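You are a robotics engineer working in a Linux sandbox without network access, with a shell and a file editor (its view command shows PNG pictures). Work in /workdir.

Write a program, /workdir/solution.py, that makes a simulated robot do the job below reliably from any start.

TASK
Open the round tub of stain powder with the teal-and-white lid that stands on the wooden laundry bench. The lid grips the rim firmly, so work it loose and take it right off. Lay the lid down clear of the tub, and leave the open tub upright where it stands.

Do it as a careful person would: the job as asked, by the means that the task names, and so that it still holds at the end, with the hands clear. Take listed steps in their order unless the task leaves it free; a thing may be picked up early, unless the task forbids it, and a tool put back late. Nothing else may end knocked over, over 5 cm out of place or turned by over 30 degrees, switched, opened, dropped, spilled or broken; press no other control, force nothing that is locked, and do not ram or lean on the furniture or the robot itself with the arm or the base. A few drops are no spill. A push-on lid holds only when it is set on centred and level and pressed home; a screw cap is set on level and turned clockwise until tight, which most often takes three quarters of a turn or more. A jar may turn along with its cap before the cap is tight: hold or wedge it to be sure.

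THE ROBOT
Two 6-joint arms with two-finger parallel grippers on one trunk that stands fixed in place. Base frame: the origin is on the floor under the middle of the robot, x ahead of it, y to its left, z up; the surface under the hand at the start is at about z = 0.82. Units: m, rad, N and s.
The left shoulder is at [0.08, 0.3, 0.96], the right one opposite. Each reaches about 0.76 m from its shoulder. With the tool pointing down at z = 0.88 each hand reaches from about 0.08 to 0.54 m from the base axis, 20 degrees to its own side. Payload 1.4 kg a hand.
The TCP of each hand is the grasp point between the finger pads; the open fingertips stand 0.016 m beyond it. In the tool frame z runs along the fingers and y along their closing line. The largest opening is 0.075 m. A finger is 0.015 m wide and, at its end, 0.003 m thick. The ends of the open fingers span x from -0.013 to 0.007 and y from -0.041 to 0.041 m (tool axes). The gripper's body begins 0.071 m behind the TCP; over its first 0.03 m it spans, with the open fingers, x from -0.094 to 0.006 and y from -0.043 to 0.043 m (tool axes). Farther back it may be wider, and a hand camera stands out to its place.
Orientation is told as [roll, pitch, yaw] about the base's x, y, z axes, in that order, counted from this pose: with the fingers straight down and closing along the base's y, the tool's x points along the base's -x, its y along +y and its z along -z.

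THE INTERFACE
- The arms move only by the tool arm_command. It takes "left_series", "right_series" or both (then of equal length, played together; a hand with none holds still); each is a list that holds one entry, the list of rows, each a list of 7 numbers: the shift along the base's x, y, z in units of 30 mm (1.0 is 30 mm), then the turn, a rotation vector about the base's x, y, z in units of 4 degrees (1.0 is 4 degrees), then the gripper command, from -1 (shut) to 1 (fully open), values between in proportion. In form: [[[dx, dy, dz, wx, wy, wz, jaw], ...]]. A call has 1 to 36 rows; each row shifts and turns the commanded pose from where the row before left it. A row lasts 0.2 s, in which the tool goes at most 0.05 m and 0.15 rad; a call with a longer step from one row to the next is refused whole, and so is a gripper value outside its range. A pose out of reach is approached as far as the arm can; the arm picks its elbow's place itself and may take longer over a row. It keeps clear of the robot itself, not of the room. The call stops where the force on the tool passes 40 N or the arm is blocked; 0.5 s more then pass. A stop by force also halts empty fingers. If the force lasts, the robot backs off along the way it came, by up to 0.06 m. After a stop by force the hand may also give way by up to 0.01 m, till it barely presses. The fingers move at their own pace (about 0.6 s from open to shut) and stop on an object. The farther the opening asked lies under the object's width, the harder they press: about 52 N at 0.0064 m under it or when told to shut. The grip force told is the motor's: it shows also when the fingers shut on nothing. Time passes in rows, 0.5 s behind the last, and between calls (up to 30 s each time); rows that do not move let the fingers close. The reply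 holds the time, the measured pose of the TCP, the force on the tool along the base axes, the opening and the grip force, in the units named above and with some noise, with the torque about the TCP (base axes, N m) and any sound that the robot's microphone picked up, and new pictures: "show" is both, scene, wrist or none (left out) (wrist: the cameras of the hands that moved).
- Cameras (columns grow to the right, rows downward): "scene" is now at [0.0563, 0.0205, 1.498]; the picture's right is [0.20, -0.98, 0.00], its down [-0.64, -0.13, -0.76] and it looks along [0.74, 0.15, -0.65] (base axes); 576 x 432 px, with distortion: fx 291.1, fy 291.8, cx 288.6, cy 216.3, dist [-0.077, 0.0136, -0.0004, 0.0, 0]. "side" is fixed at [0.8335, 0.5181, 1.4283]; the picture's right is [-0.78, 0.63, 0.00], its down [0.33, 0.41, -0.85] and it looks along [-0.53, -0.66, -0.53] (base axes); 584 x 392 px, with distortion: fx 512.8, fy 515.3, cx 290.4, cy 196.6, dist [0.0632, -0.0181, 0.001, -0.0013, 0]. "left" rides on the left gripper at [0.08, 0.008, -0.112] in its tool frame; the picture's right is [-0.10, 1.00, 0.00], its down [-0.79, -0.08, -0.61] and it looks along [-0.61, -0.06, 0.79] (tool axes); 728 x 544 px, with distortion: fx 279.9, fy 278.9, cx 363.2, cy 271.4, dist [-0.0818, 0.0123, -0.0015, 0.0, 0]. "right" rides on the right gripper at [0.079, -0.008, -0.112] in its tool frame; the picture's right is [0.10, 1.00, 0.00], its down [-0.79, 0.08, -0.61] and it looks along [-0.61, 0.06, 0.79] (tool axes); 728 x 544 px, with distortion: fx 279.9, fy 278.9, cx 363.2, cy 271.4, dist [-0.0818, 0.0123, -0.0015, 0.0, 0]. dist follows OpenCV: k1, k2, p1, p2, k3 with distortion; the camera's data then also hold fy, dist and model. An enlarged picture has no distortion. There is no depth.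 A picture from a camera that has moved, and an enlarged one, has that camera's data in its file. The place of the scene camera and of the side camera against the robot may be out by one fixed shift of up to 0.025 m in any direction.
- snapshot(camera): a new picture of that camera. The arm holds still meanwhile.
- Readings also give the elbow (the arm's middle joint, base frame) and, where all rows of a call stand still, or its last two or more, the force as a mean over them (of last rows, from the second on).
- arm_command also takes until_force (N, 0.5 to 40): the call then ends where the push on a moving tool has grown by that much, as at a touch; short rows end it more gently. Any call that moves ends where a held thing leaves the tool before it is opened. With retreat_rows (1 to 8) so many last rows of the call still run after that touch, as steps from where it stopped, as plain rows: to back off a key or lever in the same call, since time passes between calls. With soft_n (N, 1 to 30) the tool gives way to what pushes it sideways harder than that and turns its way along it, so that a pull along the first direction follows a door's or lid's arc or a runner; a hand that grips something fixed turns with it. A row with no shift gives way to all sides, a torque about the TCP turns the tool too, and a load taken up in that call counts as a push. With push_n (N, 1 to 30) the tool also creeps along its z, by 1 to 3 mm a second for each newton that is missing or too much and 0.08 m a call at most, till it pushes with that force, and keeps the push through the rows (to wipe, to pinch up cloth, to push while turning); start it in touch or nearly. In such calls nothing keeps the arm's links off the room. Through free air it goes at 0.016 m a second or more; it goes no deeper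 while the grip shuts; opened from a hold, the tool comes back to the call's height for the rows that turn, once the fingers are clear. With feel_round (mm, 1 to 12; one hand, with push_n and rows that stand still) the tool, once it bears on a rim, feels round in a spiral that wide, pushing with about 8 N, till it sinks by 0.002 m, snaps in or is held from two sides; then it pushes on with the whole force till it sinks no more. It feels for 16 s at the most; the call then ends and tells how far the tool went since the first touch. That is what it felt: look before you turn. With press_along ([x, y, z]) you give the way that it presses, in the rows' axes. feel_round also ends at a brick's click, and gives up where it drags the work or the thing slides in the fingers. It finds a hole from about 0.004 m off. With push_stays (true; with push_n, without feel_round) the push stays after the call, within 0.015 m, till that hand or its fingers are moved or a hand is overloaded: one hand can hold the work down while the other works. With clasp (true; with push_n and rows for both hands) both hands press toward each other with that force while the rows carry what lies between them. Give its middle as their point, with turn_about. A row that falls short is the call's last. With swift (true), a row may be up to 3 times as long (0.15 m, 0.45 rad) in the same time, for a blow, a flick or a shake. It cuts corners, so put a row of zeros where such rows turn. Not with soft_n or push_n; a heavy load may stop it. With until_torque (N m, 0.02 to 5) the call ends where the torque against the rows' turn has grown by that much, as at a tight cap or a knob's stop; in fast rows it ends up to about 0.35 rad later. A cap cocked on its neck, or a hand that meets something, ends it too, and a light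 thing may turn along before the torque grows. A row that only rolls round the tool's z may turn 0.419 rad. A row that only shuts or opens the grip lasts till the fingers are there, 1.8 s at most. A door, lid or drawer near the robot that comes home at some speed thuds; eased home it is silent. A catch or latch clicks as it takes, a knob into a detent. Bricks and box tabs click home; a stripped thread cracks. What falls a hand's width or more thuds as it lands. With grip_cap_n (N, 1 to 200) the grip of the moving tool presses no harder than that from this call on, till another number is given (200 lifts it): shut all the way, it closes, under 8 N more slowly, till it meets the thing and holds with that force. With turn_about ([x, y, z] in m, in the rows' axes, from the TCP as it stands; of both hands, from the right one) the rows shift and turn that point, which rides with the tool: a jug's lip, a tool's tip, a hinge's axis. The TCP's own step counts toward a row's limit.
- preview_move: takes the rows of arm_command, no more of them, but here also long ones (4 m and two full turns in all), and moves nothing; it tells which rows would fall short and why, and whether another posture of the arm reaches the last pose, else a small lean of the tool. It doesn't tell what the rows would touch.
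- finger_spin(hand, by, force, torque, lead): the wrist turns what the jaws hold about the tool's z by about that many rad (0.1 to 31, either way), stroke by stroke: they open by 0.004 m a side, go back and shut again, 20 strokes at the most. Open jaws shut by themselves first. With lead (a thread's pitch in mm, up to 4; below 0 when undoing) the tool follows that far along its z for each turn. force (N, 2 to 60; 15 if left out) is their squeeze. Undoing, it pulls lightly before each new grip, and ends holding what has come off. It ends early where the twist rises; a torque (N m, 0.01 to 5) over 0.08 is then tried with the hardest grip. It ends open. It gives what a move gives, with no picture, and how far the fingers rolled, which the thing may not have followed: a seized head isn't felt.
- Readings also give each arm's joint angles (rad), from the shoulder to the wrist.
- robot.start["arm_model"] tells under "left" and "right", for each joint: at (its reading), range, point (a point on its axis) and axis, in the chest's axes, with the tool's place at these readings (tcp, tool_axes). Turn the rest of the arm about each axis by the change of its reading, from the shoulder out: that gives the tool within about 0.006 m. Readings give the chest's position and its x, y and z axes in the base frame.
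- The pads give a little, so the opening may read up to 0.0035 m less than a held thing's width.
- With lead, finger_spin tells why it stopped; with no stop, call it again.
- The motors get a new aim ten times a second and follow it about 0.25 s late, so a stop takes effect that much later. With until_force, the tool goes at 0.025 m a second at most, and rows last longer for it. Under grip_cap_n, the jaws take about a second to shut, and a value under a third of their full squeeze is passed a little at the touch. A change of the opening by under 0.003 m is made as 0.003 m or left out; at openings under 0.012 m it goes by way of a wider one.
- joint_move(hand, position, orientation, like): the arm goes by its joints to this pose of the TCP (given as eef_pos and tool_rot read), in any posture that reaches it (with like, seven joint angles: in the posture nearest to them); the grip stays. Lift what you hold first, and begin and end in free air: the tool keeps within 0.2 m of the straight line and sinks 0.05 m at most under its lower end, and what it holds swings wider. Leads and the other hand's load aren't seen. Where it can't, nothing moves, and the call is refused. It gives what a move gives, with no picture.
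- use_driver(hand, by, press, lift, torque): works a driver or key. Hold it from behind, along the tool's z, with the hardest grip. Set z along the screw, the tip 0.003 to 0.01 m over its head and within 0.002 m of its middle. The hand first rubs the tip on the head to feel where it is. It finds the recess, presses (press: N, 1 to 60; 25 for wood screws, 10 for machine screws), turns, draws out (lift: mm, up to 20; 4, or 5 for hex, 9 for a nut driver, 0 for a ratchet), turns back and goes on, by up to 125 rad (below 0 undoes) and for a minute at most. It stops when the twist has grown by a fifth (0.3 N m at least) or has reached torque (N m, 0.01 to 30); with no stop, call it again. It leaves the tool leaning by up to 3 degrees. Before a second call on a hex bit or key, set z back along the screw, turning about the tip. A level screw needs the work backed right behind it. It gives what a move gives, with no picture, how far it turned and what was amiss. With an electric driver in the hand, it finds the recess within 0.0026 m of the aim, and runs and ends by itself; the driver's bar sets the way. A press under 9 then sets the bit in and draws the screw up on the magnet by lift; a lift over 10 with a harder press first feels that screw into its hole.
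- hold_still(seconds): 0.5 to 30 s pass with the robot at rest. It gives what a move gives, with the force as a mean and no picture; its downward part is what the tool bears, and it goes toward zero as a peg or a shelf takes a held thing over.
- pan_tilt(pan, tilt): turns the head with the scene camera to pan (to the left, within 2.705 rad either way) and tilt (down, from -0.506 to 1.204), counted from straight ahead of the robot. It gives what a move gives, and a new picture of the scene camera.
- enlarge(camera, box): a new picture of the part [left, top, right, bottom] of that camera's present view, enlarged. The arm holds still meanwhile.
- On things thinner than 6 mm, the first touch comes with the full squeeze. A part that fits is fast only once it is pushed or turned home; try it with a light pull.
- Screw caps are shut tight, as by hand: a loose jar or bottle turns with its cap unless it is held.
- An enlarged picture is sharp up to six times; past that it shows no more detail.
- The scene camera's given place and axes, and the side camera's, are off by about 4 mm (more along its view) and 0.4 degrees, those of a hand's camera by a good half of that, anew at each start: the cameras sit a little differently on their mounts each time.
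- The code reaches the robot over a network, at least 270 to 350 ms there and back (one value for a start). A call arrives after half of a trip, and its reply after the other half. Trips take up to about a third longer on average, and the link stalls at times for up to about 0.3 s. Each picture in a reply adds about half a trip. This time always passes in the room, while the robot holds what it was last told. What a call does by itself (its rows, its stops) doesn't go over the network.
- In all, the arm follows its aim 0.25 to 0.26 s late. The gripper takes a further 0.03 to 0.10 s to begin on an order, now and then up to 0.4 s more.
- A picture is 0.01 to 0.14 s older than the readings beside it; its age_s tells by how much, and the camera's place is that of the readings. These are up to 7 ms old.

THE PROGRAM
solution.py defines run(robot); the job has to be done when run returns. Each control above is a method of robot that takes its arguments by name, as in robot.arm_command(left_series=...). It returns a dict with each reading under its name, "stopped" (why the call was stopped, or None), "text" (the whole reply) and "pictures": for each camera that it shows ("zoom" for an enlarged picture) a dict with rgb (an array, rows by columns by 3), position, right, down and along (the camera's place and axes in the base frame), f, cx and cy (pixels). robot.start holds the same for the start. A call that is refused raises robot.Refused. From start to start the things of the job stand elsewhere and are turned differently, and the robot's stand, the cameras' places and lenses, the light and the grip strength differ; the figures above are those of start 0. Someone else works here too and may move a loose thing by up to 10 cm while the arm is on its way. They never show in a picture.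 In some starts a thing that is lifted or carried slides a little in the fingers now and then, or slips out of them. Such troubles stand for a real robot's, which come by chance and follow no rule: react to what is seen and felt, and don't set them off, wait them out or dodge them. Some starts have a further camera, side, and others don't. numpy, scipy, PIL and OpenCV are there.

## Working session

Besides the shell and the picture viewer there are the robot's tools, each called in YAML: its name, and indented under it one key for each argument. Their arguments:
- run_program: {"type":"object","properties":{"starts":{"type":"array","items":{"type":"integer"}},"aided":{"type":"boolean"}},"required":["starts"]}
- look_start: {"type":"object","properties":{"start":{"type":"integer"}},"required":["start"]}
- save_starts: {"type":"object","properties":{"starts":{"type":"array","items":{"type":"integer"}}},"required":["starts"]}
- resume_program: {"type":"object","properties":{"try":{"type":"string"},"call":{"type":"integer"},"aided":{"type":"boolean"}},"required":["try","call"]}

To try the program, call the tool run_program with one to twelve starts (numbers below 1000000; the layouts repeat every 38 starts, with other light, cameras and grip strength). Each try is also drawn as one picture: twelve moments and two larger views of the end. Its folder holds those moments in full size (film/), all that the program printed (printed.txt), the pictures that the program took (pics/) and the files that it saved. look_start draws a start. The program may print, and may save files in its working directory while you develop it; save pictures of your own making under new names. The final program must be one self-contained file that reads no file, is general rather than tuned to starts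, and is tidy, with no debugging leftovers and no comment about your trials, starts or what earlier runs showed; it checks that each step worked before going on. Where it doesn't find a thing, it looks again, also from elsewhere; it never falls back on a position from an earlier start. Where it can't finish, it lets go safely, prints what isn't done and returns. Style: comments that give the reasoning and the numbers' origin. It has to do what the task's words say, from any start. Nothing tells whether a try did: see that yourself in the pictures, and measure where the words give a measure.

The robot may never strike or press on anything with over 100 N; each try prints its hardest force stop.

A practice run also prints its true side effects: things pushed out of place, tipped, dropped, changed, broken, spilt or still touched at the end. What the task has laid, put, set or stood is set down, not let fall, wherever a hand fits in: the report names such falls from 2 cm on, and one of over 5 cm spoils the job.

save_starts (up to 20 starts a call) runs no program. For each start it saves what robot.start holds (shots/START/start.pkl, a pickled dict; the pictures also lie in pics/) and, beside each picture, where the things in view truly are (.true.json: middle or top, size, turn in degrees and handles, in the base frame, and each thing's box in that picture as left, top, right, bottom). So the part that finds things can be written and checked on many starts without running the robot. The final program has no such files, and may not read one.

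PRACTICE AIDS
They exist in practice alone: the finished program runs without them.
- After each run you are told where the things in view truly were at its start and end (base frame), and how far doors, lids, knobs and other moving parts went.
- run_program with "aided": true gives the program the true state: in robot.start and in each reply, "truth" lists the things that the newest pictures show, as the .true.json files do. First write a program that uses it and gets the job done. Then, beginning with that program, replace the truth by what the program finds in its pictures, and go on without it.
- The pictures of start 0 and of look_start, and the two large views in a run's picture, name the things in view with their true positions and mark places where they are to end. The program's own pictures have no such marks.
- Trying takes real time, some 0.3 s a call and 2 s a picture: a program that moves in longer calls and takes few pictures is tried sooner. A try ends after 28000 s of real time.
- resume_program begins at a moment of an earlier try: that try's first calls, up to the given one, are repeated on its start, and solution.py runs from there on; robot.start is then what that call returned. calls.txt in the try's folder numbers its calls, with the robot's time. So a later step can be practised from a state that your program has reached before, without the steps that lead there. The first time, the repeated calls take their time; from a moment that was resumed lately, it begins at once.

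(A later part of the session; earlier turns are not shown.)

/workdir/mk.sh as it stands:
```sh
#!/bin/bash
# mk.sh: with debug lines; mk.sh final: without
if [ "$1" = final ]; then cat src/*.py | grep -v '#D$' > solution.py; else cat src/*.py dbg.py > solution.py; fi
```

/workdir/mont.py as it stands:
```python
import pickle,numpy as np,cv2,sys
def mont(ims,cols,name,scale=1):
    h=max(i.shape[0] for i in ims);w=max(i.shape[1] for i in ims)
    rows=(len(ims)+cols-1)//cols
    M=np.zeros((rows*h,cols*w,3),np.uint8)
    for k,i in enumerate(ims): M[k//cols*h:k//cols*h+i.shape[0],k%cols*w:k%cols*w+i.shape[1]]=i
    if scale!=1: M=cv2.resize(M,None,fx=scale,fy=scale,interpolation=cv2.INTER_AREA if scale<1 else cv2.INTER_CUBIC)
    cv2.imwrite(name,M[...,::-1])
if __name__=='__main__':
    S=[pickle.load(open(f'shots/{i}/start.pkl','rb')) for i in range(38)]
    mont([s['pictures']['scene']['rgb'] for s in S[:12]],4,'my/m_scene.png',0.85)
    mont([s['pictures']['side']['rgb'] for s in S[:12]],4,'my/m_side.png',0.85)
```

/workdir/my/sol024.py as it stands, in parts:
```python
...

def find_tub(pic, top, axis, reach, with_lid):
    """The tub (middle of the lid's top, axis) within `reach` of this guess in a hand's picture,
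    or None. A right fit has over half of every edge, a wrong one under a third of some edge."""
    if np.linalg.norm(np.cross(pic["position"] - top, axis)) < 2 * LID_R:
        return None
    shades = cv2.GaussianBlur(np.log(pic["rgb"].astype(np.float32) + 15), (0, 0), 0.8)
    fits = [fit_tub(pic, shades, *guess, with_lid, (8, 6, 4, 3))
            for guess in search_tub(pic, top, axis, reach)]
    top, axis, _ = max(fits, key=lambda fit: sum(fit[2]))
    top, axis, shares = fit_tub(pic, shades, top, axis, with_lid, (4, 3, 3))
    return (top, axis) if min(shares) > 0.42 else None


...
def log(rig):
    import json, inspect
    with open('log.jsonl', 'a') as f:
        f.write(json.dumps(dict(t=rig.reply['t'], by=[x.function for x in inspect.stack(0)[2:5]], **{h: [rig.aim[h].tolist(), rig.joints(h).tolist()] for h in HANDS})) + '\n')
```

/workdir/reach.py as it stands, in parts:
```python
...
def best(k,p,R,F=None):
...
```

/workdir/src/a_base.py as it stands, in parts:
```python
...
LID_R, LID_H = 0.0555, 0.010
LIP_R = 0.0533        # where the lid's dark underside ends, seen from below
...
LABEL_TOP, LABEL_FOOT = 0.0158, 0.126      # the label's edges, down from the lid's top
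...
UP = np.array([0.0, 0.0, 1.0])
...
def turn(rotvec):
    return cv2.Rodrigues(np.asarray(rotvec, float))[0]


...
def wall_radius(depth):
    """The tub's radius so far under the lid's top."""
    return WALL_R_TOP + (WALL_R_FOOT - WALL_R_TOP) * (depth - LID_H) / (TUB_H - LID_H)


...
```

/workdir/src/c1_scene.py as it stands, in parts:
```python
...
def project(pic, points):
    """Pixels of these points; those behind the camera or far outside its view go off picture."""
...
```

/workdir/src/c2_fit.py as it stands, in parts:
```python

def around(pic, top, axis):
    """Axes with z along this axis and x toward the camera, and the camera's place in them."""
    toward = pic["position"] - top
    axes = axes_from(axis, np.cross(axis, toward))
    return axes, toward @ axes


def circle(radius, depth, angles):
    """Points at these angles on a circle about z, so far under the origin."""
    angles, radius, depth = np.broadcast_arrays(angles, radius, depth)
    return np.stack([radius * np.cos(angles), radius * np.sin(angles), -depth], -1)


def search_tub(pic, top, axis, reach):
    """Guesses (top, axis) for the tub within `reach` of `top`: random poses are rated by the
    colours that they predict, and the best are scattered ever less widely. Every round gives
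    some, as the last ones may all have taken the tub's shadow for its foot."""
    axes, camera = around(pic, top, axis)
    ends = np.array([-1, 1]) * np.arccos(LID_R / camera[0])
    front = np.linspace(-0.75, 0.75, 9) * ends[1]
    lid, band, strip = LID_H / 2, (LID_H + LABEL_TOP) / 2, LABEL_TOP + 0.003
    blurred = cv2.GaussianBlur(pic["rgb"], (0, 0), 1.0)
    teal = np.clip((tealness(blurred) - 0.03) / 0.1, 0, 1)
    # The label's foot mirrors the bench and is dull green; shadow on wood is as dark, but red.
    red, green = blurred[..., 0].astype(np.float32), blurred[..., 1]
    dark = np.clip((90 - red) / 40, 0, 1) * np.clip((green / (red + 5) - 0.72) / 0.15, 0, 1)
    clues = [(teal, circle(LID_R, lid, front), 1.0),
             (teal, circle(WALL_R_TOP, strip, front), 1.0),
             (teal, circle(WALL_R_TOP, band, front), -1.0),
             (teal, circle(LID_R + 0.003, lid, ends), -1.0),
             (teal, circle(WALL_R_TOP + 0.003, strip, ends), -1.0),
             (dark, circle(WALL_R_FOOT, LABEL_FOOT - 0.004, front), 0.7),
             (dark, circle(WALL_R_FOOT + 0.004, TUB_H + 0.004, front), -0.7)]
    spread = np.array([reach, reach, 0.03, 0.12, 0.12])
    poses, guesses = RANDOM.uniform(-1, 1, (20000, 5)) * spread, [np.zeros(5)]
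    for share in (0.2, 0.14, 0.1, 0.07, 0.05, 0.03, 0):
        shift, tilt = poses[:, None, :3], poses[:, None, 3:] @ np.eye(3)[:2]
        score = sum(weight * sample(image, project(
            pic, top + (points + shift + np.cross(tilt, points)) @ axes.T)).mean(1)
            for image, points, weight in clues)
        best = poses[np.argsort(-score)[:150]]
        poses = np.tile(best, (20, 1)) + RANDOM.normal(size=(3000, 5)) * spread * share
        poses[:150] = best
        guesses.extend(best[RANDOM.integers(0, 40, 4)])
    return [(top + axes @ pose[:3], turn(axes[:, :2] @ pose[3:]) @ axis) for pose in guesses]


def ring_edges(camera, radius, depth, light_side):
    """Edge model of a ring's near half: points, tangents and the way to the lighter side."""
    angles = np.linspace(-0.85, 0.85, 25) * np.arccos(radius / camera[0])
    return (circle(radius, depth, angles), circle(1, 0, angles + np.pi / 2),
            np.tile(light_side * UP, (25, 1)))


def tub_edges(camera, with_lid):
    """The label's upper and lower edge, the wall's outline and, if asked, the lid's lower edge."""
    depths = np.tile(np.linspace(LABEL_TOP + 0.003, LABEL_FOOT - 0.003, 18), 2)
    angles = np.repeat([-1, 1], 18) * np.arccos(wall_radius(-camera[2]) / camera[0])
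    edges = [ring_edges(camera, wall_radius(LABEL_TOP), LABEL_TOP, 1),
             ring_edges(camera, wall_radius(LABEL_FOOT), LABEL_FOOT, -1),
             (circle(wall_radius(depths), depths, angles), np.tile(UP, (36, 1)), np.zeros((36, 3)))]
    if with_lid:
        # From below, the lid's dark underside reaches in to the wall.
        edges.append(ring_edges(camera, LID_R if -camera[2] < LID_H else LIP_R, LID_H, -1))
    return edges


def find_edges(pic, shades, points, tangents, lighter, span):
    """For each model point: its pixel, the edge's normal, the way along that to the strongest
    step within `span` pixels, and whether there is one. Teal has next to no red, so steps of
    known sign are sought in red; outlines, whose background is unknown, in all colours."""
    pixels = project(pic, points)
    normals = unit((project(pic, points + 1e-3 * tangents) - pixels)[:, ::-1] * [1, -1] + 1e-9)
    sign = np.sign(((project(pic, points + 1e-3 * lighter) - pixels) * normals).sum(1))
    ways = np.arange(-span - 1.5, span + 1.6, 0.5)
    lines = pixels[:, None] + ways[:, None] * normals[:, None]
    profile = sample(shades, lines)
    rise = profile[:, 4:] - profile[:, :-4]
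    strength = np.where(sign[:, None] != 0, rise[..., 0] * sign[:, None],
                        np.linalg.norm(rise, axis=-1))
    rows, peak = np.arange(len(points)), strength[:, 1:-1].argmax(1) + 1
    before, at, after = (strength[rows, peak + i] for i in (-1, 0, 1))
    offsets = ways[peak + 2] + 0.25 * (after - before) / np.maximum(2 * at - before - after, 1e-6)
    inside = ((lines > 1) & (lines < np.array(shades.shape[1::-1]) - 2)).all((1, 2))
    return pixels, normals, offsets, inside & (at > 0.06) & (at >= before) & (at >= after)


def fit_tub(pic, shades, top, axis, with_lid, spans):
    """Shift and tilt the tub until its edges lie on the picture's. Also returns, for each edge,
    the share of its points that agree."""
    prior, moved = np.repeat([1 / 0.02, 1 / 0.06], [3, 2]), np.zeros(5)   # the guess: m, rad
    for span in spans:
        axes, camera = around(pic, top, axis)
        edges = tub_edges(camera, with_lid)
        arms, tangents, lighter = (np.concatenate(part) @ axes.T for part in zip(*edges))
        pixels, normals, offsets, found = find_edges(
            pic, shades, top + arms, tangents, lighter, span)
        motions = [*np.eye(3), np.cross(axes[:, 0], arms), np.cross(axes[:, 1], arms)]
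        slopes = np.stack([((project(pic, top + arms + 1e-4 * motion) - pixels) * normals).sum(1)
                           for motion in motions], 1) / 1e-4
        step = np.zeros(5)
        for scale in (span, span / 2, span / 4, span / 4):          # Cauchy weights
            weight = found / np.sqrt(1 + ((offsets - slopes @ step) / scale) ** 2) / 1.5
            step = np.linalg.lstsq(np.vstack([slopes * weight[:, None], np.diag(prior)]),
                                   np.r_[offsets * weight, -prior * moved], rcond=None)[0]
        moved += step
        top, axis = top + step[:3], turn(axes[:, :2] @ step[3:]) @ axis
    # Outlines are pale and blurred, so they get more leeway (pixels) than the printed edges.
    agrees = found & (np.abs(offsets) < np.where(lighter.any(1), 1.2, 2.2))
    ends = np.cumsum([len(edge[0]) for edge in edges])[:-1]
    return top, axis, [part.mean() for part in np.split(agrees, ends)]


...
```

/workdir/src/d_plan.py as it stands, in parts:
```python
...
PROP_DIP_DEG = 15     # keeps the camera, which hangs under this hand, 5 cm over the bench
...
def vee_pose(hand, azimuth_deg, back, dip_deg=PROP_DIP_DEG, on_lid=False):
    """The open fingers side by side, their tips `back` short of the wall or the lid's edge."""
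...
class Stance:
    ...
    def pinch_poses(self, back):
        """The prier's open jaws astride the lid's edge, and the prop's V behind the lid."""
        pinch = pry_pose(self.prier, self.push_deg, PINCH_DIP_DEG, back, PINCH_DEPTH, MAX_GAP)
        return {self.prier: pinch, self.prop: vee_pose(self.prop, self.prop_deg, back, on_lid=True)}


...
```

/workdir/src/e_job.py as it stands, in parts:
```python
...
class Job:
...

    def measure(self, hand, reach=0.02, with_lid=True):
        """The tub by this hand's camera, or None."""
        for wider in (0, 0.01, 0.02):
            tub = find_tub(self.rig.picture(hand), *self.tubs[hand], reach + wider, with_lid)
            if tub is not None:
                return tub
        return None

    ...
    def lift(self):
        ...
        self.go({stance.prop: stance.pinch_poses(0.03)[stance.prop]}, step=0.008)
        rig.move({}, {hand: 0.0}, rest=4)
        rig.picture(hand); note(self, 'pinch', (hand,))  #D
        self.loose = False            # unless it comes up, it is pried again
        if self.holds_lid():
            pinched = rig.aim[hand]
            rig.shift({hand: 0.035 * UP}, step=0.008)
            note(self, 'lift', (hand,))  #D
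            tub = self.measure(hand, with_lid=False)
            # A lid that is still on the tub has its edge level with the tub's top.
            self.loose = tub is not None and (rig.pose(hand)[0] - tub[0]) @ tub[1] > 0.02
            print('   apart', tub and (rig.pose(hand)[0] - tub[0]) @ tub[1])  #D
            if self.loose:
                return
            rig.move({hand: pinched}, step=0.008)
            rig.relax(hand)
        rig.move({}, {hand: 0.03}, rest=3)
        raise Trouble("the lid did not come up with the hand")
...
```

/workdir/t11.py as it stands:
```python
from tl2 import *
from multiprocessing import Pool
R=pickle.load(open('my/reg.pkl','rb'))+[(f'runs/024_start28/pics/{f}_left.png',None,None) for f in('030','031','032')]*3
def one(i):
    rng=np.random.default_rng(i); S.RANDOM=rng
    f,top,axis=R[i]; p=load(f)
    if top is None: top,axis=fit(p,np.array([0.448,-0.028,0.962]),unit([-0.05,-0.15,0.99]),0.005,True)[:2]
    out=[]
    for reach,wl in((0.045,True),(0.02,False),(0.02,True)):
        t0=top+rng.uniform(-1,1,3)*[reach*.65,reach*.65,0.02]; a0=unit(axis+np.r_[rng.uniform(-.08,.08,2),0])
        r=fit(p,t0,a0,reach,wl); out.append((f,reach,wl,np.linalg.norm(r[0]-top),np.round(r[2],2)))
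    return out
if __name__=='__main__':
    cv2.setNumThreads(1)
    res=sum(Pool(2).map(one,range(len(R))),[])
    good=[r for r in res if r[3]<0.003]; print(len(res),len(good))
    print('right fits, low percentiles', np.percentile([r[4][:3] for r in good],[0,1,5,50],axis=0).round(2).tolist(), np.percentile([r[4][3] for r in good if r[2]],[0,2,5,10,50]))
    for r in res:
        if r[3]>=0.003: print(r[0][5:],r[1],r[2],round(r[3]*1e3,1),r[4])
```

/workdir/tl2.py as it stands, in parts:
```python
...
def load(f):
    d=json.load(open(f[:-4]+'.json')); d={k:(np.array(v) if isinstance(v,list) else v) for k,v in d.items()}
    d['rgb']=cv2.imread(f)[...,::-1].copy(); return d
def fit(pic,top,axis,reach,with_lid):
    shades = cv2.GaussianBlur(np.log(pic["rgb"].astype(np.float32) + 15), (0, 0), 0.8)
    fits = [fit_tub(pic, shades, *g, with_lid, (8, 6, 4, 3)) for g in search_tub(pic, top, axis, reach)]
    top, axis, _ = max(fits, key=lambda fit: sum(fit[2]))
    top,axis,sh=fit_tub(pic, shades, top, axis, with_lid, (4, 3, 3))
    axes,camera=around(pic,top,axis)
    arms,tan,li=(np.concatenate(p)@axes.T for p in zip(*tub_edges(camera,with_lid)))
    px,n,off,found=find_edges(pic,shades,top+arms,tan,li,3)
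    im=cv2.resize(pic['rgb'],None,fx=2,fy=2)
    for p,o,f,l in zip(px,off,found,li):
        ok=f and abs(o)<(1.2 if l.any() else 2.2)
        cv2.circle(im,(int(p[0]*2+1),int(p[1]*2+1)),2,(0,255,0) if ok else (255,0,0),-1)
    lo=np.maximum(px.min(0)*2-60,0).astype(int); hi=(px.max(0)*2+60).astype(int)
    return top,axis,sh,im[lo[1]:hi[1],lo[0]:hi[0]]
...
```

View /workdir/my/v.png

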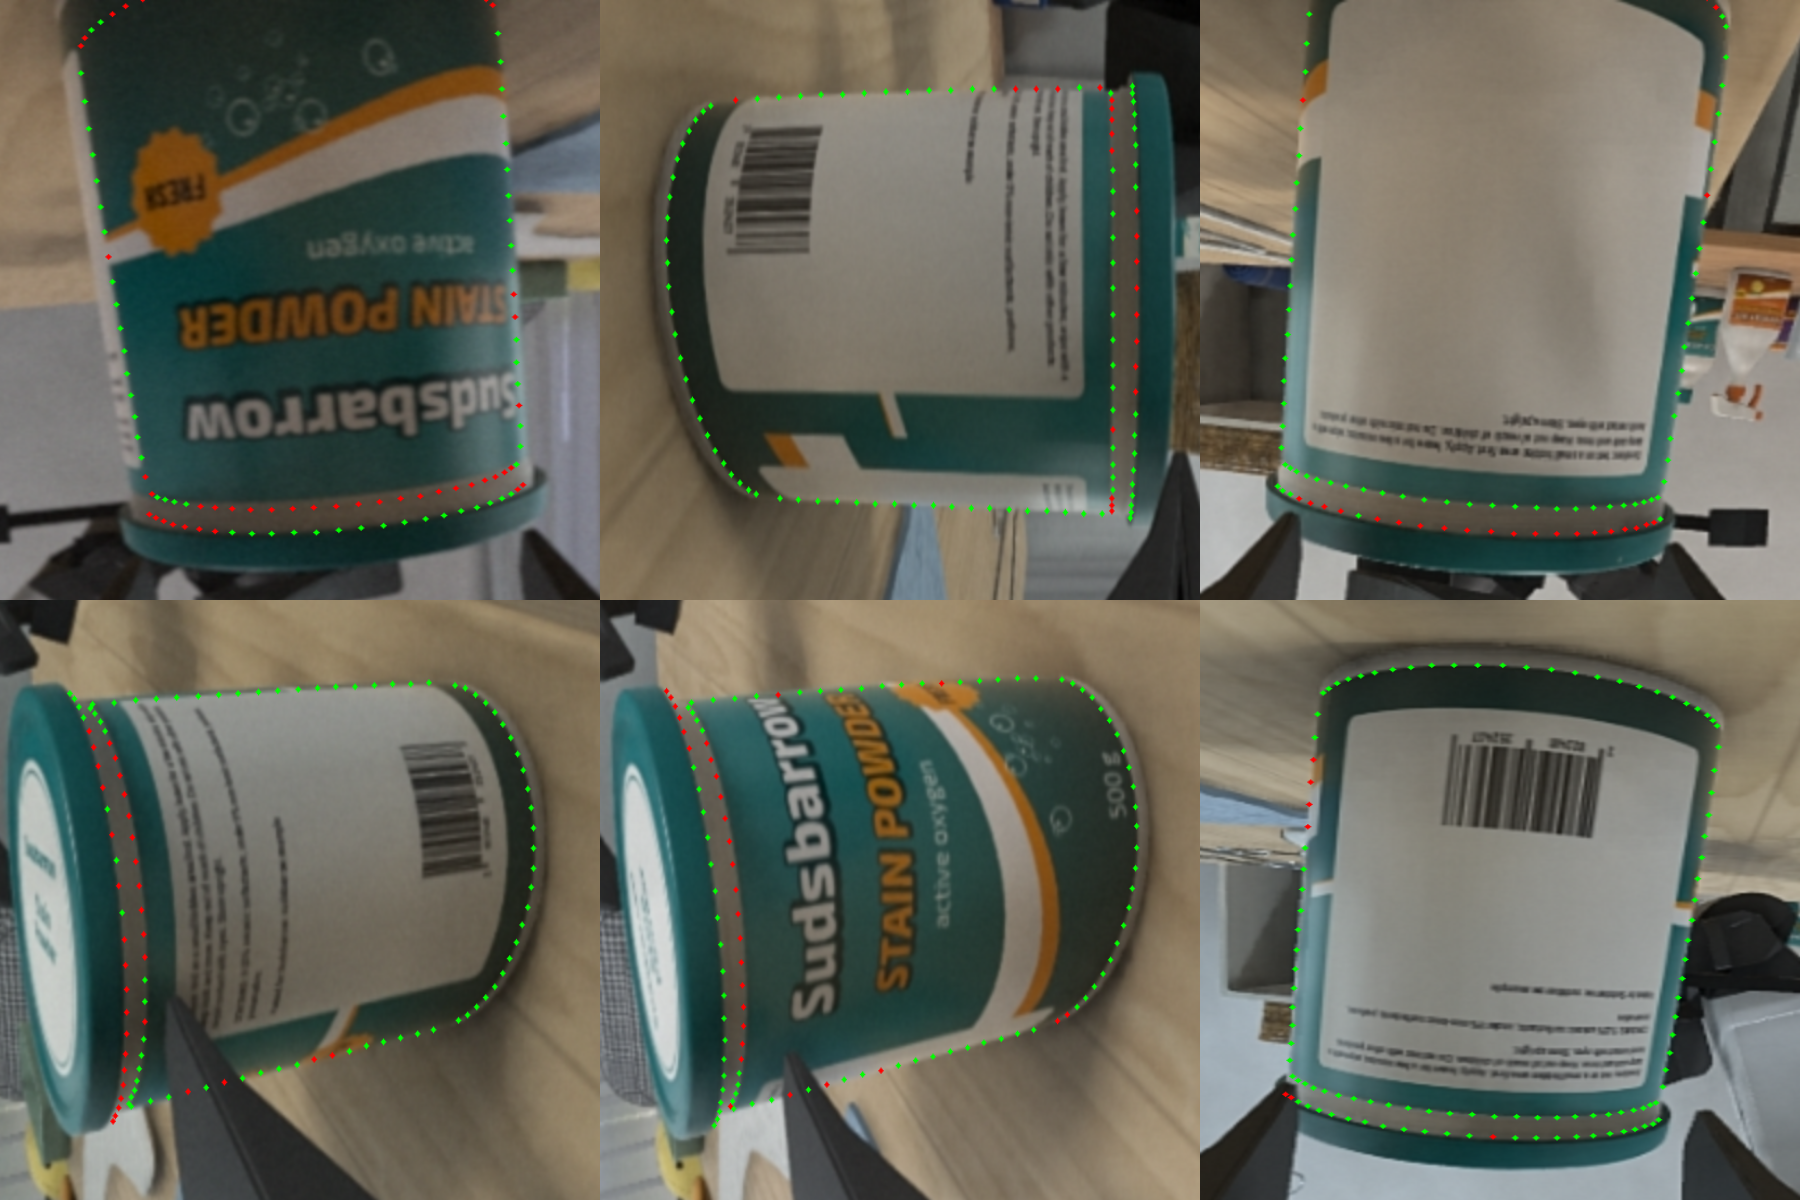

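```bash
cd /workdir && python3 - <<'E'
s=open('src/c2_fit.py').read()
a=s.index('def tub_edges'); b=s.index('def find_edges')
s=s[:a]+'''def tub_edges(camera):
    """The label's upper and lower edge, the wall's outline and the lid's lower edge."""
    depths = np.tile(np.linspace(LABEL_TOP + 0.003, LABEL_FOOT - 0.003, 18), 2)
    angles = np.repeat([-1, 1], 18) * np.arccos(wall_radius(-camera[2]) / camera[0])
    return [ring_edges(camera, wall_radius(LABEL_TOP), LABEL_TOP, 1),
            ring_edges(camera, wall_radius(LABEL_FOOT), LABEL_FOOT, -1),
            (circle(wall_radius(depths), depths, angles), np.tile(UP, (36, 1)), np.zeros((36, 3))),
            # From below, the lid's dark underside reaches in to the wall.
            ring_edges(camera, LID_R if -camera[2] < LID_H else LIP_R, LID_H, -1)]


'''+s[b:]
a=s.index('def fit_tub')
s=s[:a]+'''def fit_tub(pic, shades, top, axis):
    """Shift and tilt the tub until its edges lie on the picture's. Also returns, for each edge,
    the share of its points that agree. The lid's edge is only rated: it may be askew or gone."""
    prior, moved = np.repeat([1 / 0.02, 1 / 0.06], [3, 2]), np.zeros(5)   # the guess: m, rad
    for span in (8, 6, 4, 3, 3):
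        axes, camera = around(pic, top, axis)
        edges = tub_edges(camera)
        kind = np.repeat(range(4), [len(edge[0]) for edge in edges])
        arms, tangents, lighter = (np.concatenate(part) @ axes.T for part in zip(*edges))
        pixels, normals, offsets, found = find_edges(
            pic, shades, top + arms, tangents, lighter, span)
        motions = [*np.eye(3), np.cross(axes[:, 0], arms), np.cross(axes[:, 1], arms)]
        slopes = np.stack([((project(pic, top + arms + 1e-4 * motion) - pixels) * normals).sum(1)
                           for motion in motions], 1) / 1e-4
        step, used = np.zeros(5), found & (kind < 3)
        for scale in (span, span / 2, span / 4, span / 4):          # Cauchy weights
            weight = used / np.sqrt(1 + ((offsets - slopes @ step) / scale) ** 2) / 1.5
            step = np.linalg.lstsq(np.vstack([slopes * weight[:, None], np.diag(prior)]),
                                   np.r_[offsets * weight, -prior * moved], rcond=None)[0]
        moved += step
        top, axis = top + step[:3], turn(axes[:, :2] @ step[3:]) @ axis
    # Outlines are blurred and a loose lid sits higher: more leeway (pixels) than for the print.
    agrees = found & (np.abs(offsets) < np.array([1.2, 1.2, 2.2, 3.0])[kind])
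    return top, axis, [agrees[kind == i].mean() for i in range(4)]


def find_tub(pic, top, axis, reach):
    """The tub (middle of the seated lid's top, axis) within `reach` of this guess in a hand's
    picture, or None."""
    if np.linalg.norm(np.cross(pic["position"] - top, axis)) < 2 * LID_R:
        return None
    shades = cv2.GaussianBlur(np.log(pic["rgb"].astype(np.float32) + 15), (0, 0), 0.8)
    fits = [fit_tub(pic, shades, *guess) for guess in search_tub(pic, top, axis, reach)]
    # Fingers hide a third of the label's top; a white outline may vanish on a pale wall.
    sound = [fit for fit in fits if np.all(np.greater(fit[2][:3], (0.5, 0.7, 0.25)))]
    if not sound:
        return None
    return fit_tub(pic, shades, *max(sound, key=lambda fit: sum(fit[2]))[:2])[:2]
'''
open('src/c2_fit.py','w').write(s)
s=open('src/e_job.py').read()
s=s.replace("def measure(self, hand, reach=0.02, with_lid=True)","def measure(self, hand, reach=0.02)").replace(", reach + wider, with_lid)",", reach + wider)").replace("self.measure(hand, with_lid=False)","self.measure(hand)")
open('src/e_job.py','w').write(s)
s=open('src/d_plan.py').read()
s=s.replace('''        return {self.prier: pinch, self.prop: vee_pose(self.prop, self.prop_deg, back, on_lid=True)}''','''        return {self.prier: pinch,
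                self.prop: vee_pose(self.prop, self.prop_deg, back, PROP_DIP_DEG + 12, on_lid=True)}''')
s=s.replace('''and the prop's V behind the lid."""''','''and the prop's V behind the lid, dipping
        more so that its camera still sees the tub's foot."""''')
open('src/d_plan.py','w').write(s)
s=open('tl2.py').read()
s=s.replace("def fit(pic,top,axis,reach,with_lid):","def fit(pic,top,axis,reach,with_lid=True):").replace("*g, with_lid, (8, 6, 4, 3))","*g)").replace("key=lambda fit: sum(fit[2]))","key=lambda fit: (np.all(np.greater(fit[2][:3], (0.5, 0.7, 0.25))),sum(fit[2])))").replace("top, axis, with_lid, (4, 3, 3))","top, axis)").replace("tub_edges(camera,with_lid)","tub_edges(camera)")
open('tl2.py','w').write(s)
E
./mk.sh; python3 t10.py; sed -i 's/for reach,wl in((0.045,True),(0.02,False),(0.02,True))/for reach,wl in((0.045,True),(0.02,True))/' t11.py; OMP_NUM_THREADS=1 OPENBLAS_NUM_THREADS=1 python3 t11.py
```

```text
runs/026_start0/pics/090_left.png [0.84 0.   0.81 0.28]
runs/026_start0/pics/083_right.png [0.88 1.   0.89 1.  ]
runs/026_start28/pics/090_right.png [0.64 0.04 0.72 0.44]
runs/026_start28/pics/087_left.png [1.   1.   0.81 1.  ]
runs/026_start3/pics/093_left.png [1.   0.96 0.92 0.96]
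runs/026_start3/pics/084_right.png [1.   1.   0.89 0.96]
284 280
right fits, low percentiles [[0.64, 0.84, 0.44], [0.68, 0.88, 0.6], [0.68, 0.96, 0.64], [0.92, 1.0, 0.89]] [0.     0.4552 0.76   0.76   0.92  ]
015_start6/pics/009_left.png 0.045 True 9.8 [0.76 0.8  0.69 0.88]
015_start6/pics/009_left.png 0.02 True 10.0 [0.76 0.8  0.67 0.88]
024_start11/pics/054_right.png 0.045 True 15.6 [0.56 1.   0.83 0.04]
024_start11/pics/054_right.png 0.02 True 15.8 [0.56 1.   0.83 0.  ]
```

```bash
cd /workdir && cat > t10.py <<'E'
from tl2 import *
R={f:(t,a) for f,t,a in pickle.load(open('my/reg.pkl','rb'))}
ims=[]
for f in ('runs/015_start6/pics/009_left.png','runs/024_start11/pics/054_right.png'):
    t,a=R[f]; p=load(f)
    r=fit(p,t,a,0.03); print(t.round(4),a.round(3),r[0].round(4),r[1].round(3),np.round(r[2],2)); ims.append(cv2.resize(r[3],(800,700)))
mont(ims,2,'my/v.png',1)
E
python3 t10.py
```

```text
[ 0.626  -0.1219  0.95  ] [0.107 0.017 0.994] [ 0.6315 -0.1288  0.9454] [ 0.146 -0.031  0.989] [0.76 0.8  0.67 0.88]
[0.5566 0.1486 0.9567] [0.02  0.03  0.999] [0.5601 0.1604 0.942 ] [ 0.004 -0.001  1.   ] [0.84 0.6  0.94 0.92]
```

View /workdir/my/v.png

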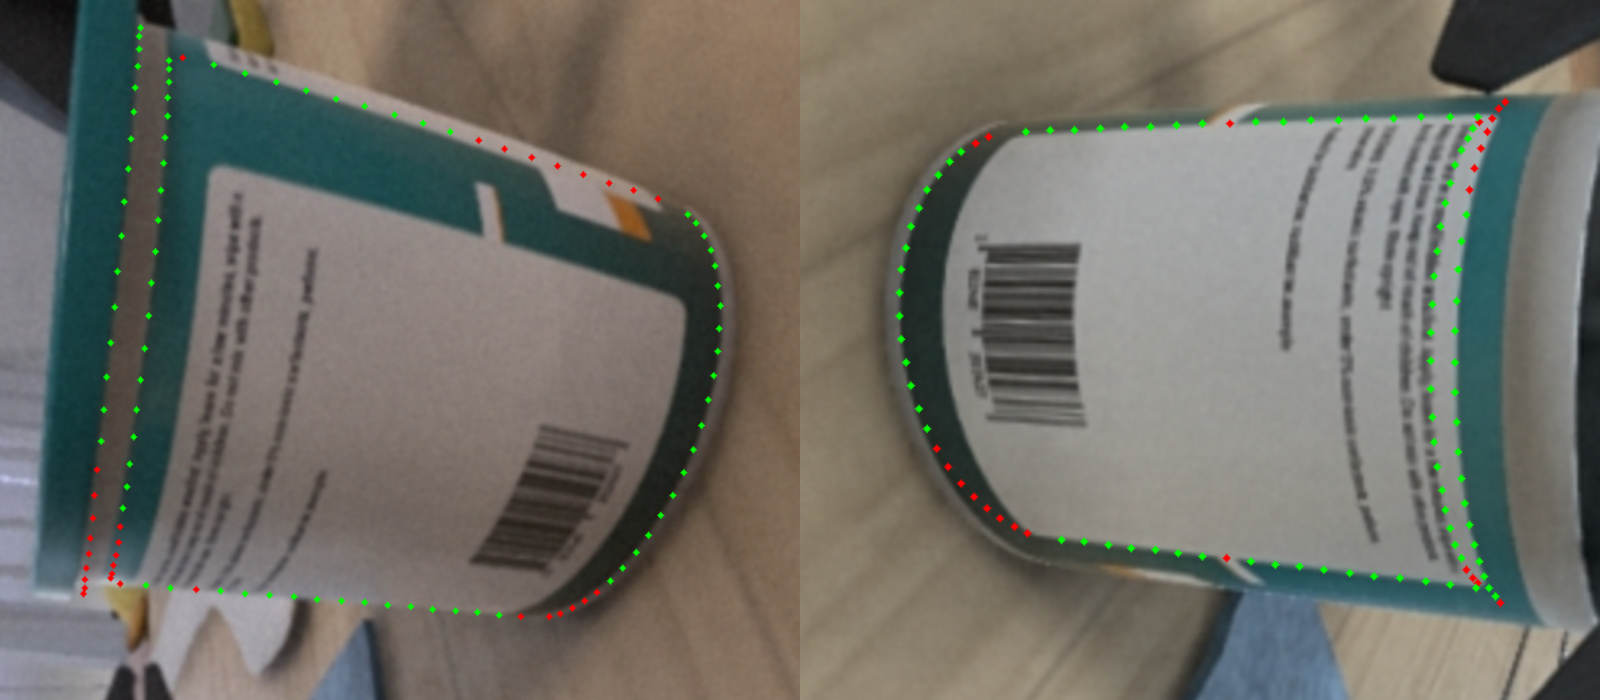

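```bash
cd /workdir && python3 - <<'E'
s=open('src/c2_fit.py').read()
s=s.replace("def search_tub(pic, top, axis, reach):","def search_tub(pic, top, axis, reach, with_lid):")
s=s.replace("(teal, circle(LID_R, lid, front), 1.0)","(teal, circle(LID_R, lid, front), 1.0 if with_lid else -1.0)")
s=s.replace("def fit_tub(pic, shades, top, axis):","def fit_tub(pic, shades, top, axis, spans):").replace("for span in (8, 6, 4, 3, 3):","for span in spans:")
s=s.replace("def find_tub(pic, top, axis, reach):","def find_tub(pic, top, axis, reach, with_lid):")
s=s.replace('''    fits = [fit_tub(pic, shades, *guess) for guess in search_tub(pic, top, axis, reach)]
''','''    # Wide spans (pixels) pull in a poor guess; narrow ones keep a good one off nearby print.
    fits = [fit_tub(pic, shades, *guess, spans)
            for guess in search_tub(pic, top, axis, reach, with_lid)
            for spans in ((8, 6, 4, 3), (4, 3, 3))]
''').replace('''    return fit_tub(pic, shades, *max(sound, key=lambda fit: sum(fit[2]))[:2])[:2]''','''    best = max(sound, key=lambda fit: sum(fit[2][:3]) + with_lid * fit[2][3])
    return fit_tub(pic, shades, *best[:2], (3, 3))[:2]''')
s=s.replace("RANDOM.integers(0, 40, 4)","RANDOM.integers(0, 40, 3)")
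open('src/c2_fit.py','w').write(s)
s=open('src/e_job.py').read()
s=s.replace("def measure(self, hand, reach=0.02)","def measure(self, hand, reach=0.02, with_lid=True)").replace(", reach + wider)",", reach + wider, with_lid)").replace("tub = self.measure(hand)\n","tub = self.measure(hand, with_lid=False)\n")
open('src/e_job.py','w').write(s)
s=open('tl2.py').read()
a=s.index("    fits = ["); b=s.index("    axes,camera")
s=s[:a]+'''    fits = [fit_tub(pic, shades, *g, sp) for g in search_tub(pic, top, axis, reach, with_lid) for sp in ((8,6,4,3),(4,3,3))]
    top, axis, _ = max(fits, key=lambda fit: (np.all(np.greater(fit[2][:3], (0.5, 0.7, 0.25))),sum(fit[2][:3])+with_lid*fit[2][3]))
    top,axis,sh=fit_tub(pic, shades, top, axis,(3,3))
'''+s[b:]
open('tl2.py','w').write(s)
E
./mk.sh; sed -i "s/r=fit(p,t0,a0,reach,wl)/r=fit(p,t0,a0,reach,not any(k in f for k in ('start11\/pics\/054','024_start0\/pics\/053','023_start0\/pics\/049')))/" t11.py; time OMP_NUM_THREADS=1 OPENBLAS_NUM_THREADS=1 python3 t11.py
```

```text
284 278
right fits, low percentiles [[0.64, 0.88, 0.53], [0.68, 0.92, 0.56], [0.71, 0.96, 0.67], [0.92, 1.0, 0.88]] [0.04 0.2  0.76 0.76 0.92]
017_start1/pics/006_right.png 0.045 True 15.2 [1.   1.   0.92 1.  ]
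017_start1/pics/006_right.png 0.02 True 15.2 [1.   1.   0.92 1.  ]
018_start1/pics/006_right.png 0.045 True 15.0 [1.   1.   0.92 1.  ]
018_start1/pics/006_right.png 0.02 True 14.9 [1.   1.   0.92 1.  ]
018_start1/pics/015_right.png 0.02 True 6.0 [1.   0.96 0.67 0.96]
024_start11/pics/054_right.png 0.045 True 11.1 [1.   1.   0.89 0.16]
real	4m8.379s
user	5m21.645s
sys	0m16.157s
```

run_program:
  starts: [0,28,3]
  aided: true

```text
start 0: the program ran to its end; ended at 132 s after 83 calls; force stops 0; side effects: none; picture: runs/027_start0/film.png
truly, at the start (base frame, m): stain powder tub middle [0.527, 0.076, 0.883], turned -170.0 degrees; lid middle [0.527, 0.076, 0.944], turned -170.0 degrees; rack light button middle [0.691, -0.372, 0.836], slid to -0.0 (shut 0.0, open 0.002); rack down button middle [0.716, -0.37, 0.836], slid to -0.0 (shut 0.0, open 0.002); drying rack remote middle [0.732, -0.377, 0.827], turned -85.0 degrees; plastic hanger middle [0.762, 0.438, 0.823], turned -89.0 degrees; rack stop button middle [0.741, -0.368, 0.836], slid to -0.0 (shut 0.0, open 0.002); fan swing button middle [0.718, -0.453, 0.836], slid to -0.0 (shut 0.0, open 0.002); fan remote middle [0.733, -0.462, 0.827], turned -94.0 degrees; rack up button middle [0.766, -0.366, 0.836], slid to -0.0 (shut 0.0, open 0.002); fan speed button middle [0.743, -0.455, 0.836], slid to -0.0 (shut 0.0, open 0.002); sponge middle [0.674, -0.562, 0.836]
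truly, at the end (base frame, m): stain powder tub middle [0.524, 0.09, 0.883], turned -174.0 degrees; lid middle [0.538, -0.092, 0.825], turned 139.0 degrees; rack light button middle [0.691, -0.372, 0.836], slid to -0.0 (shut 0.0, open 0.002); rack down button middle [0.716, -0.37, 0.836], slid to -0.0 (shut 0.0, open 0.002); rack stop button middle [0.741, -0.368, 0.836], slid to -0.0 (shut 0.0, open 0.002); drying rack remote middle [0.732, -0.377, 0.827], turned -85.0 degrees; rack up button middle [0.766, -0.366, 0.836], slid to -0.0 (shut 0.0, open 0.002); fan swing button middle [0.718, -0.453, 0.836], slid to -0.0 (shut 0.0, open 0.002); plastic hanger middle [0.762, 0.438, 0.823], turned -89.0 degrees; fan speed button middle [0.743, -0.455, 0.836], slid to -0.0 (shut 0.0, open 0.002); fan remote middle [0.733, -0.462, 0.827], turned -94.0 degrees
truly, parts that move: rack light button slides from 0 (shut) to 2 (open) mm: -0 at the start, -0 to -0 on the way, -0 at the end; rack down button slides from 0 (shut) to 2 (open) mm: -0 at the start, -0 to -0 on the way, -0 at the end; rack stop button slides from 0 (shut) to 2 (open) mm: -0 at the start, -0 to -0 on the way, -0 at the end; fan swing button slides from 0 (shut) to 2 (open) mm: -0 at the start, -0 to -0 on the way, -0 at the end; rack up button slides from 0 (shut) to 2 (open) mm: -0 at the start, -0 to -0 on the way, -0 at the end; fan speed button slides from 0 (shut) to 2 (open) mm: -0 at the start, -0 to -0 on the way, -0 at the end
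start t0 tub [0.527, 0.076, 0.883] y-170 t0 lid [0.527, 0.076, 0.944] y-170 t0 
high t8  
standoff t11  
[0.546 0.07  0.949] right push 90 dip -6 skew 24 (array([ 0.  , -0.18,  0.  ]), 40, 30)
35mm t22  
touch t34  
N16 t37  
   depth 31.3 lean 5.7
opened0.020 tilt0 loose True t47 tub [0.527, 0.076, 0.883] y-170 t0 lid [0.527, 0.076, 0.946] y-170 t1 heard: pop
back t55 tub [0.526, 0.075, 0.883] y-170 t0 lid [0.526, 0.076, 0.945] y-170 t0 
touch t74 tub [0.527, 0.076, 0.883] y-170 t0 lid [0.527, 0.075, 0.945] y-170 t0 
in t77 tub [0.524, 0.09, 0.883] y-175 t0 lid [0.524, 0.09, 0.945] y-172 t0 
   depth 21.0 lean -8.0
raised t80 r e8 ez-8 dq0.01 gap0.0177 tub [0.524, 0.09, 0.883] y-174 t0 lid [0.525, 0.092, 0.953] y-171 t11 
slid t82 r e6 ez-4 dq0.02 gap0.0177 tub [0.524, 0.09, 0.883] y-174 t0 lid [0.526, 0.093, 0.956] y-170 t14 
pinch t89 r e1 ez-0 dq0.00 gap0.0084 tub [0.524, 0.09, 0.883] y-174 t0 lid [0.528, 0.096, 0.956] y-171 t15 
lift t91 r e12 ez-12 dq0.02 gap0.0084 tub [0.524, 0.09, 0.883] y-174 t0 lid [0.526, 0.096, 0.978] y-171 t16 
   apart 0.04518291569960578
over t97 r e3 ez-0 dq0.01 gap0.0084 tub [0.524, 0.09, 0.883] y-174 t0 lid [0.52, -0.095, 0.981] y138 t31 
1 1 2 5 8 edge t109 r e12 ez12 dq0.02 gap0.0084 tub [0.524, 0.09, 0.883] y-174 t0 lid [0.536, -0.093, 0.848] y138 t25 
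open t112 r e1 ez1 dq0.01 gap0.0344 tub [0.524, 0.09, 0.883] y-174 t0 lid [0.533, -0.095, 0.842] y139 t19 
-1 -1 -0 -0 4 12 down t122 r e16 ez15 dq0.03 gap0.0342 tub [0.524, 0.09, 0.883] y-174 t0 lid [0.538, -0.092, 0.827] y139 t2 
out t125 r e4 ez1 dq0.01 gap0.0343 tub [0.524, 0.09, 0.883] y-174 t0 lid [0.538, -0.092, 0.825] y139 t0 
end t131  
[ 0.554 -0.098  0.83 ]
Done: the tub is open and its lid lies on the bench.

start 28: the program ran to its end; ended at 121 s after 77 calls; force stops 0; side effects: none; picture: runs/027_start28/film.png
truly, at the start (base frame, m): stain powder tub middle [0.456, -0.005, 0.883], turned 105.0 degrees; lid middle [0.456, -0.005, 0.944], turned 105.0 degrees; plastic hanger middle [0.799, 0.392, 0.823], turned -91.0 degrees; drying rack remote middle [0.755, -0.423, 0.827], turned -87.0 degrees; rack up button middle [0.788, -0.413, 0.836], slid to -0.0 (shut 0.0, open 0.002); fan remote middle [0.754, -0.508, 0.827], turned -96.0 degrees; sponge middle [0.693, -0.608, 0.836]; fan remote power button middle [0.788, -0.503, 0.836], slid to -0.0 (shut 0.0, open 0.002)
truly, at the end (base frame, m): stain powder tub middle [0.458, -0.016, 0.883], turned 99.0 degrees; lid middle [0.476, 0.148, 0.825], turned 142.0 degrees; plastic hanger middle [0.799, 0.392, 0.823], turned -91.0 degrees
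truly, parts that move: rack up button slides from 0 (shut) to 2 (open) mm: -0 at the start, -0 to -0 on the way, -0 at the end; fan remote power button slides from 0 (shut) to 2 (open) mm: -0 at the start, -0 to -0 on the way, -0 at the end
start t0 tub [0.456, -0.005, 0.883] y105 t0 lid [0.456, -0.005, 0.944] y105 t0 
high t8  
standoff t11  
[0.464 0.002 0.949] left push 85 dip 0 skew 16 (array([0.012, 0.18 , 0.   ]), 40, 30)
35mm t21  
touch t33 tub [0.456, -0.006, 0.883] y105 t0 lid [0.456, -0.006, 0.944] y105 t0 
N16 t36 tub [0.456, -0.007, 0.883] y107 t0 lid [0.456, -0.007, 0.944] y107 t0 
   depth 24.6 lean -0.2
   depth 24.1 lean 6.0
opened0.004 tilt6 loose True t42 tub [0.457, -0.017, 0.888] y107 t8 lid [0.461, -0.026, 0.95] y104 t8 heard: pop
back t50 tub [0.454, -0.01, 0.883] y106 t0 lid [0.454, -0.011, 0.945] y103 t0 
touch t63 tub [0.455, -0.011, 0.883] y106 t0 lid [0.455, -0.011, 0.945] y109 t0 
in t66 tub [0.455, -0.012, 0.883] y105 t0 lid [0.455, -0.011, 0.945] y110 t0 
   depth 19.2 lean -7.6
raised t70 l e15 ez-13 dq0.02 gap0.0184 tub [0.457, -0.012, 0.885] y107 t4 lid [0.459, -0.015, 0.95] y111 t6 
slid t72 l e19 ez-10 dq0.04 gap0.0184 tub [0.458, -0.013, 0.886] y107 t6 lid [0.461, -0.018, 0.951] y111 t8 
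pinch t78 l e2 ez-1 dq0.01 gap0.0084 tub [0.458, -0.016, 0.883] y99 t0 lid [0.457, -0.02, 0.953] y99 t10 
lift t80 l e8 ez-8 dq0.01 gap0.0084 tub [0.458, -0.016, 0.883] y99 t0 lid [0.457, -0.021, 0.979] y100 t11 
   apart 0.04656509473128811
over t86 l e2 ez1 dq0.01 gap0.0084 tub [0.458, -0.016, 0.883] y99 t0 lid [0.463, 0.15, 0.988] y143 t30 
-1 -0 -1 4 9 edge t98 l e14 ez13 dq0.03 gap0.0084 tub [0.458, -0.016, 0.883] y99 t0 lid [0.473, 0.15, 0.85] y143 t28 
open t101 l e2 ez-0 dq0.00 gap0.0336 tub [0.458, -0.016, 0.883] y99 t0 lid [0.47, 0.152, 0.844] y143 t21 
-0 -1 -1 -1 0 8 down t110 l e12 ez11 dq0.02 gap0.0332 tub [0.458, -0.016, 0.883] y99 t0 lid [0.476, 0.148, 0.827] y142 t2 
out t114 l e2 ez-1 dq0.01 gap0.0336 tub [0.458, -0.016, 0.883] y99 t0 lid [0.476, 0.148, 0.825] y142 t0 
end t120  
[0.48  0.158 0.83 ]
Done: the tub is open and its lid lies on the bench.

start 3: the program ran to its end; ended at 123 s after 77 calls; force stops 0; side effects: none; picture: runs/027_start3/film.png
truly, at the start (base frame, m): stain powder tub middle [0.556, -0.006, 0.883], turned -131.0 degrees; lid middle [0.556, -0.006, 0.944], turned -131.0 degrees; rack light button middle [0.756, -0.352, 0.836], slid to -0.0 (shut 0.0, open 0.002); rack down button middle [0.781, -0.349, 0.836], slid to -0.0 (shut 0.0, open 0.002); plastic hanger middle [0.793, 0.461, 0.823], turned -87.0 degrees; drying rack remote middle [0.797, -0.355, 0.827], turned -83.0 degrees; rack stop button middle [0.805, -0.346, 0.836], slid to -0.0 (shut 0.0, open 0.002); sponge middle [0.747, -0.542, 0.836]; fan remote middle [0.802, -0.439, 0.827], turned -92.0 degrees
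truly, at the end (base frame, m): stain powder tub middle [0.556, -0.011, 0.883], turned -131.0 degrees; lid middle [0.545, -0.192, 0.825], turned -172.0 degrees; rack light button middle [0.756, -0.352, 0.836], slid to -0.0 (shut 0.0, open 0.002); rack down button middle [0.781, -0.349, 0.836], slid to -0.0 (shut 0.0, open 0.002); drying rack remote middle [0.797, -0.355, 0.827], turned -83.0 degrees; rack stop button middle [0.805, -0.346, 0.836], slid to -0.0 (shut 0.0, open 0.002); fan remote middle [0.802, -0.439, 0.827], turned -92.0 degrees; sponge middle [0.747, -0.542, 0.836]
truly, parts that move: rack light button slides from 0 (shut) to 2 (open) mm: -0 at the start, -0 to -0 on the way, -0 at the end; rack down button slides from 0 (shut) to 2 (open) mm: -0 at the start, -0 to -0 on the way, -0 at the end; rack stop button slides from 0 (shut) to 2 (open) mm: -0 at the start, -0 to -0 on the way, -0 at the end; fan swing button slides from 0 (shut) to 2 (open) mm: -0 at the start, -0 to -0 on the way, -0 at the end; rack up button slides from 0 (shut) to 2 (open) mm: -0 at the start, -0 to -0 on the way, -0 at the end
start t0 tub [0.556, -0.006, 0.883] y-131 t0 lid [0.556, -0.006, 0.944] y-131 t0 
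high t8  
standoff t11  
[ 0.572 -0.01   0.949] right push 80 dip -6 skew 24 (array([ 0.  , -0.18,  0.  ]), 40, 30)
35mm t21  
touch t31  
N16 t35  
   depth 24.8 lean 5.9
opened0.012 tilt0 loose True t41 tub [0.556, -0.006, 0.883] y-131 t0 lid [0.556, -0.005, 0.946] y-131 t1 heard: pop
back t50 tub [0.555, -0.006, 0.883] y-131 t0 lid [0.555, -0.006, 0.945] y-131 t0 
touch t63 tub [0.555, -0.006, 0.883] y-131 t0 lid [0.555, -0.006, 0.945] y-132 t0 
in t66 tub [0.555, -0.006, 0.883] y-131 t0 lid [0.555, -0.007, 0.945] y-132 t0 
   depth 12.5 lean -7.4
raised t70 r e5 ez-4 dq0.01 gap0.0176 tub [0.556, -0.01, 0.883] y-131 t0 lid [0.556, -0.008, 0.957] y-132 t15 
slid t72 r e4 ez2 dq0.03 gap0.0176 tub [0.556, -0.011, 0.883] y-131 t0 lid [0.557, -0.008, 0.961] y-132 t20 
pinch t78 r e1 ez1 dq0.00 gap0.0084 tub [0.556, -0.011, 0.883] y-131 t0 lid [0.556, -0.007, 0.963] y-132 t21 
lift t80 r e12 ez-12 dq0.02 gap0.0084 tub [0.556, -0.011, 0.883] y-131 t0 lid [0.557, -0.007, 0.984] y-132 t22 
   apart 0.05298513384428101
over t86 r e4 ez-2 dq0.02 gap0.0084 tub [0.556, -0.011, 0.883] y-131 t0 lid [0.541, -0.188, 0.991] y-178 t41 
-1 0 0 4 10 edge t98 r e15 ez14 dq0.02 gap0.0082 tub [0.556, -0.011, 0.883] y-131 t0 lid [0.549, -0.189, 0.857] y-177 t37 
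open t102 r e1 ez0 dq0.00 gap0.0342 tub [0.556, -0.011, 0.883] y-131 t0 lid [0.547, -0.192, 0.852] y-174 t30 
-2 -1 0 0 -0 3 11 down t112 r e16 ez15 dq0.02 gap0.034 tub [0.556, -0.011, 0.883] y-131 t0 lid [0.548, -0.192, 0.833] y-170 t9 
out t116 r e6 ez-0 dq0.02 gap0.034 tub [0.556, -0.011, 0.883] y-131 t0 lid [0.545, -0.192, 0.825] y-172 t0 
end t122  
[ 0.556 -0.198  0.83 ]
Done: the tub is open and its lid lies on the bench.
```

```bash
cd /workdir && python3 - <<'E'
import glob,cv2,numpy as np
from mont import mont
ims=[]
for run,h,o in(('027_start0','right','left'),('027_start28','left','right'),('027_start3','right','left')):
    fs=sorted(glob.glob(f'runs/{run}/pics/*_{h}.png'))[-10:]
    fo=sorted(glob.glob(f'runs/{run}/pics/*_{o}.png'))[-1]
    for f in [fo]+fs[1:4]+[fs[5]]:
        im=cv2.resize(cv2.imread(f)[90:300,255:475,::-1] if f!=fo else cv2.imread(f)[100:330,240:490,::-1],(400,400),interpolation=cv2.INTER_CUBIC); cv2.putText(im,f[9:-4].replace('/pics',''),(5,16),0,0.55,(255,255,0),1); ims.append(im)
mont(ims,5,'my/v.png',1)
E
```

```text
(no output)
```

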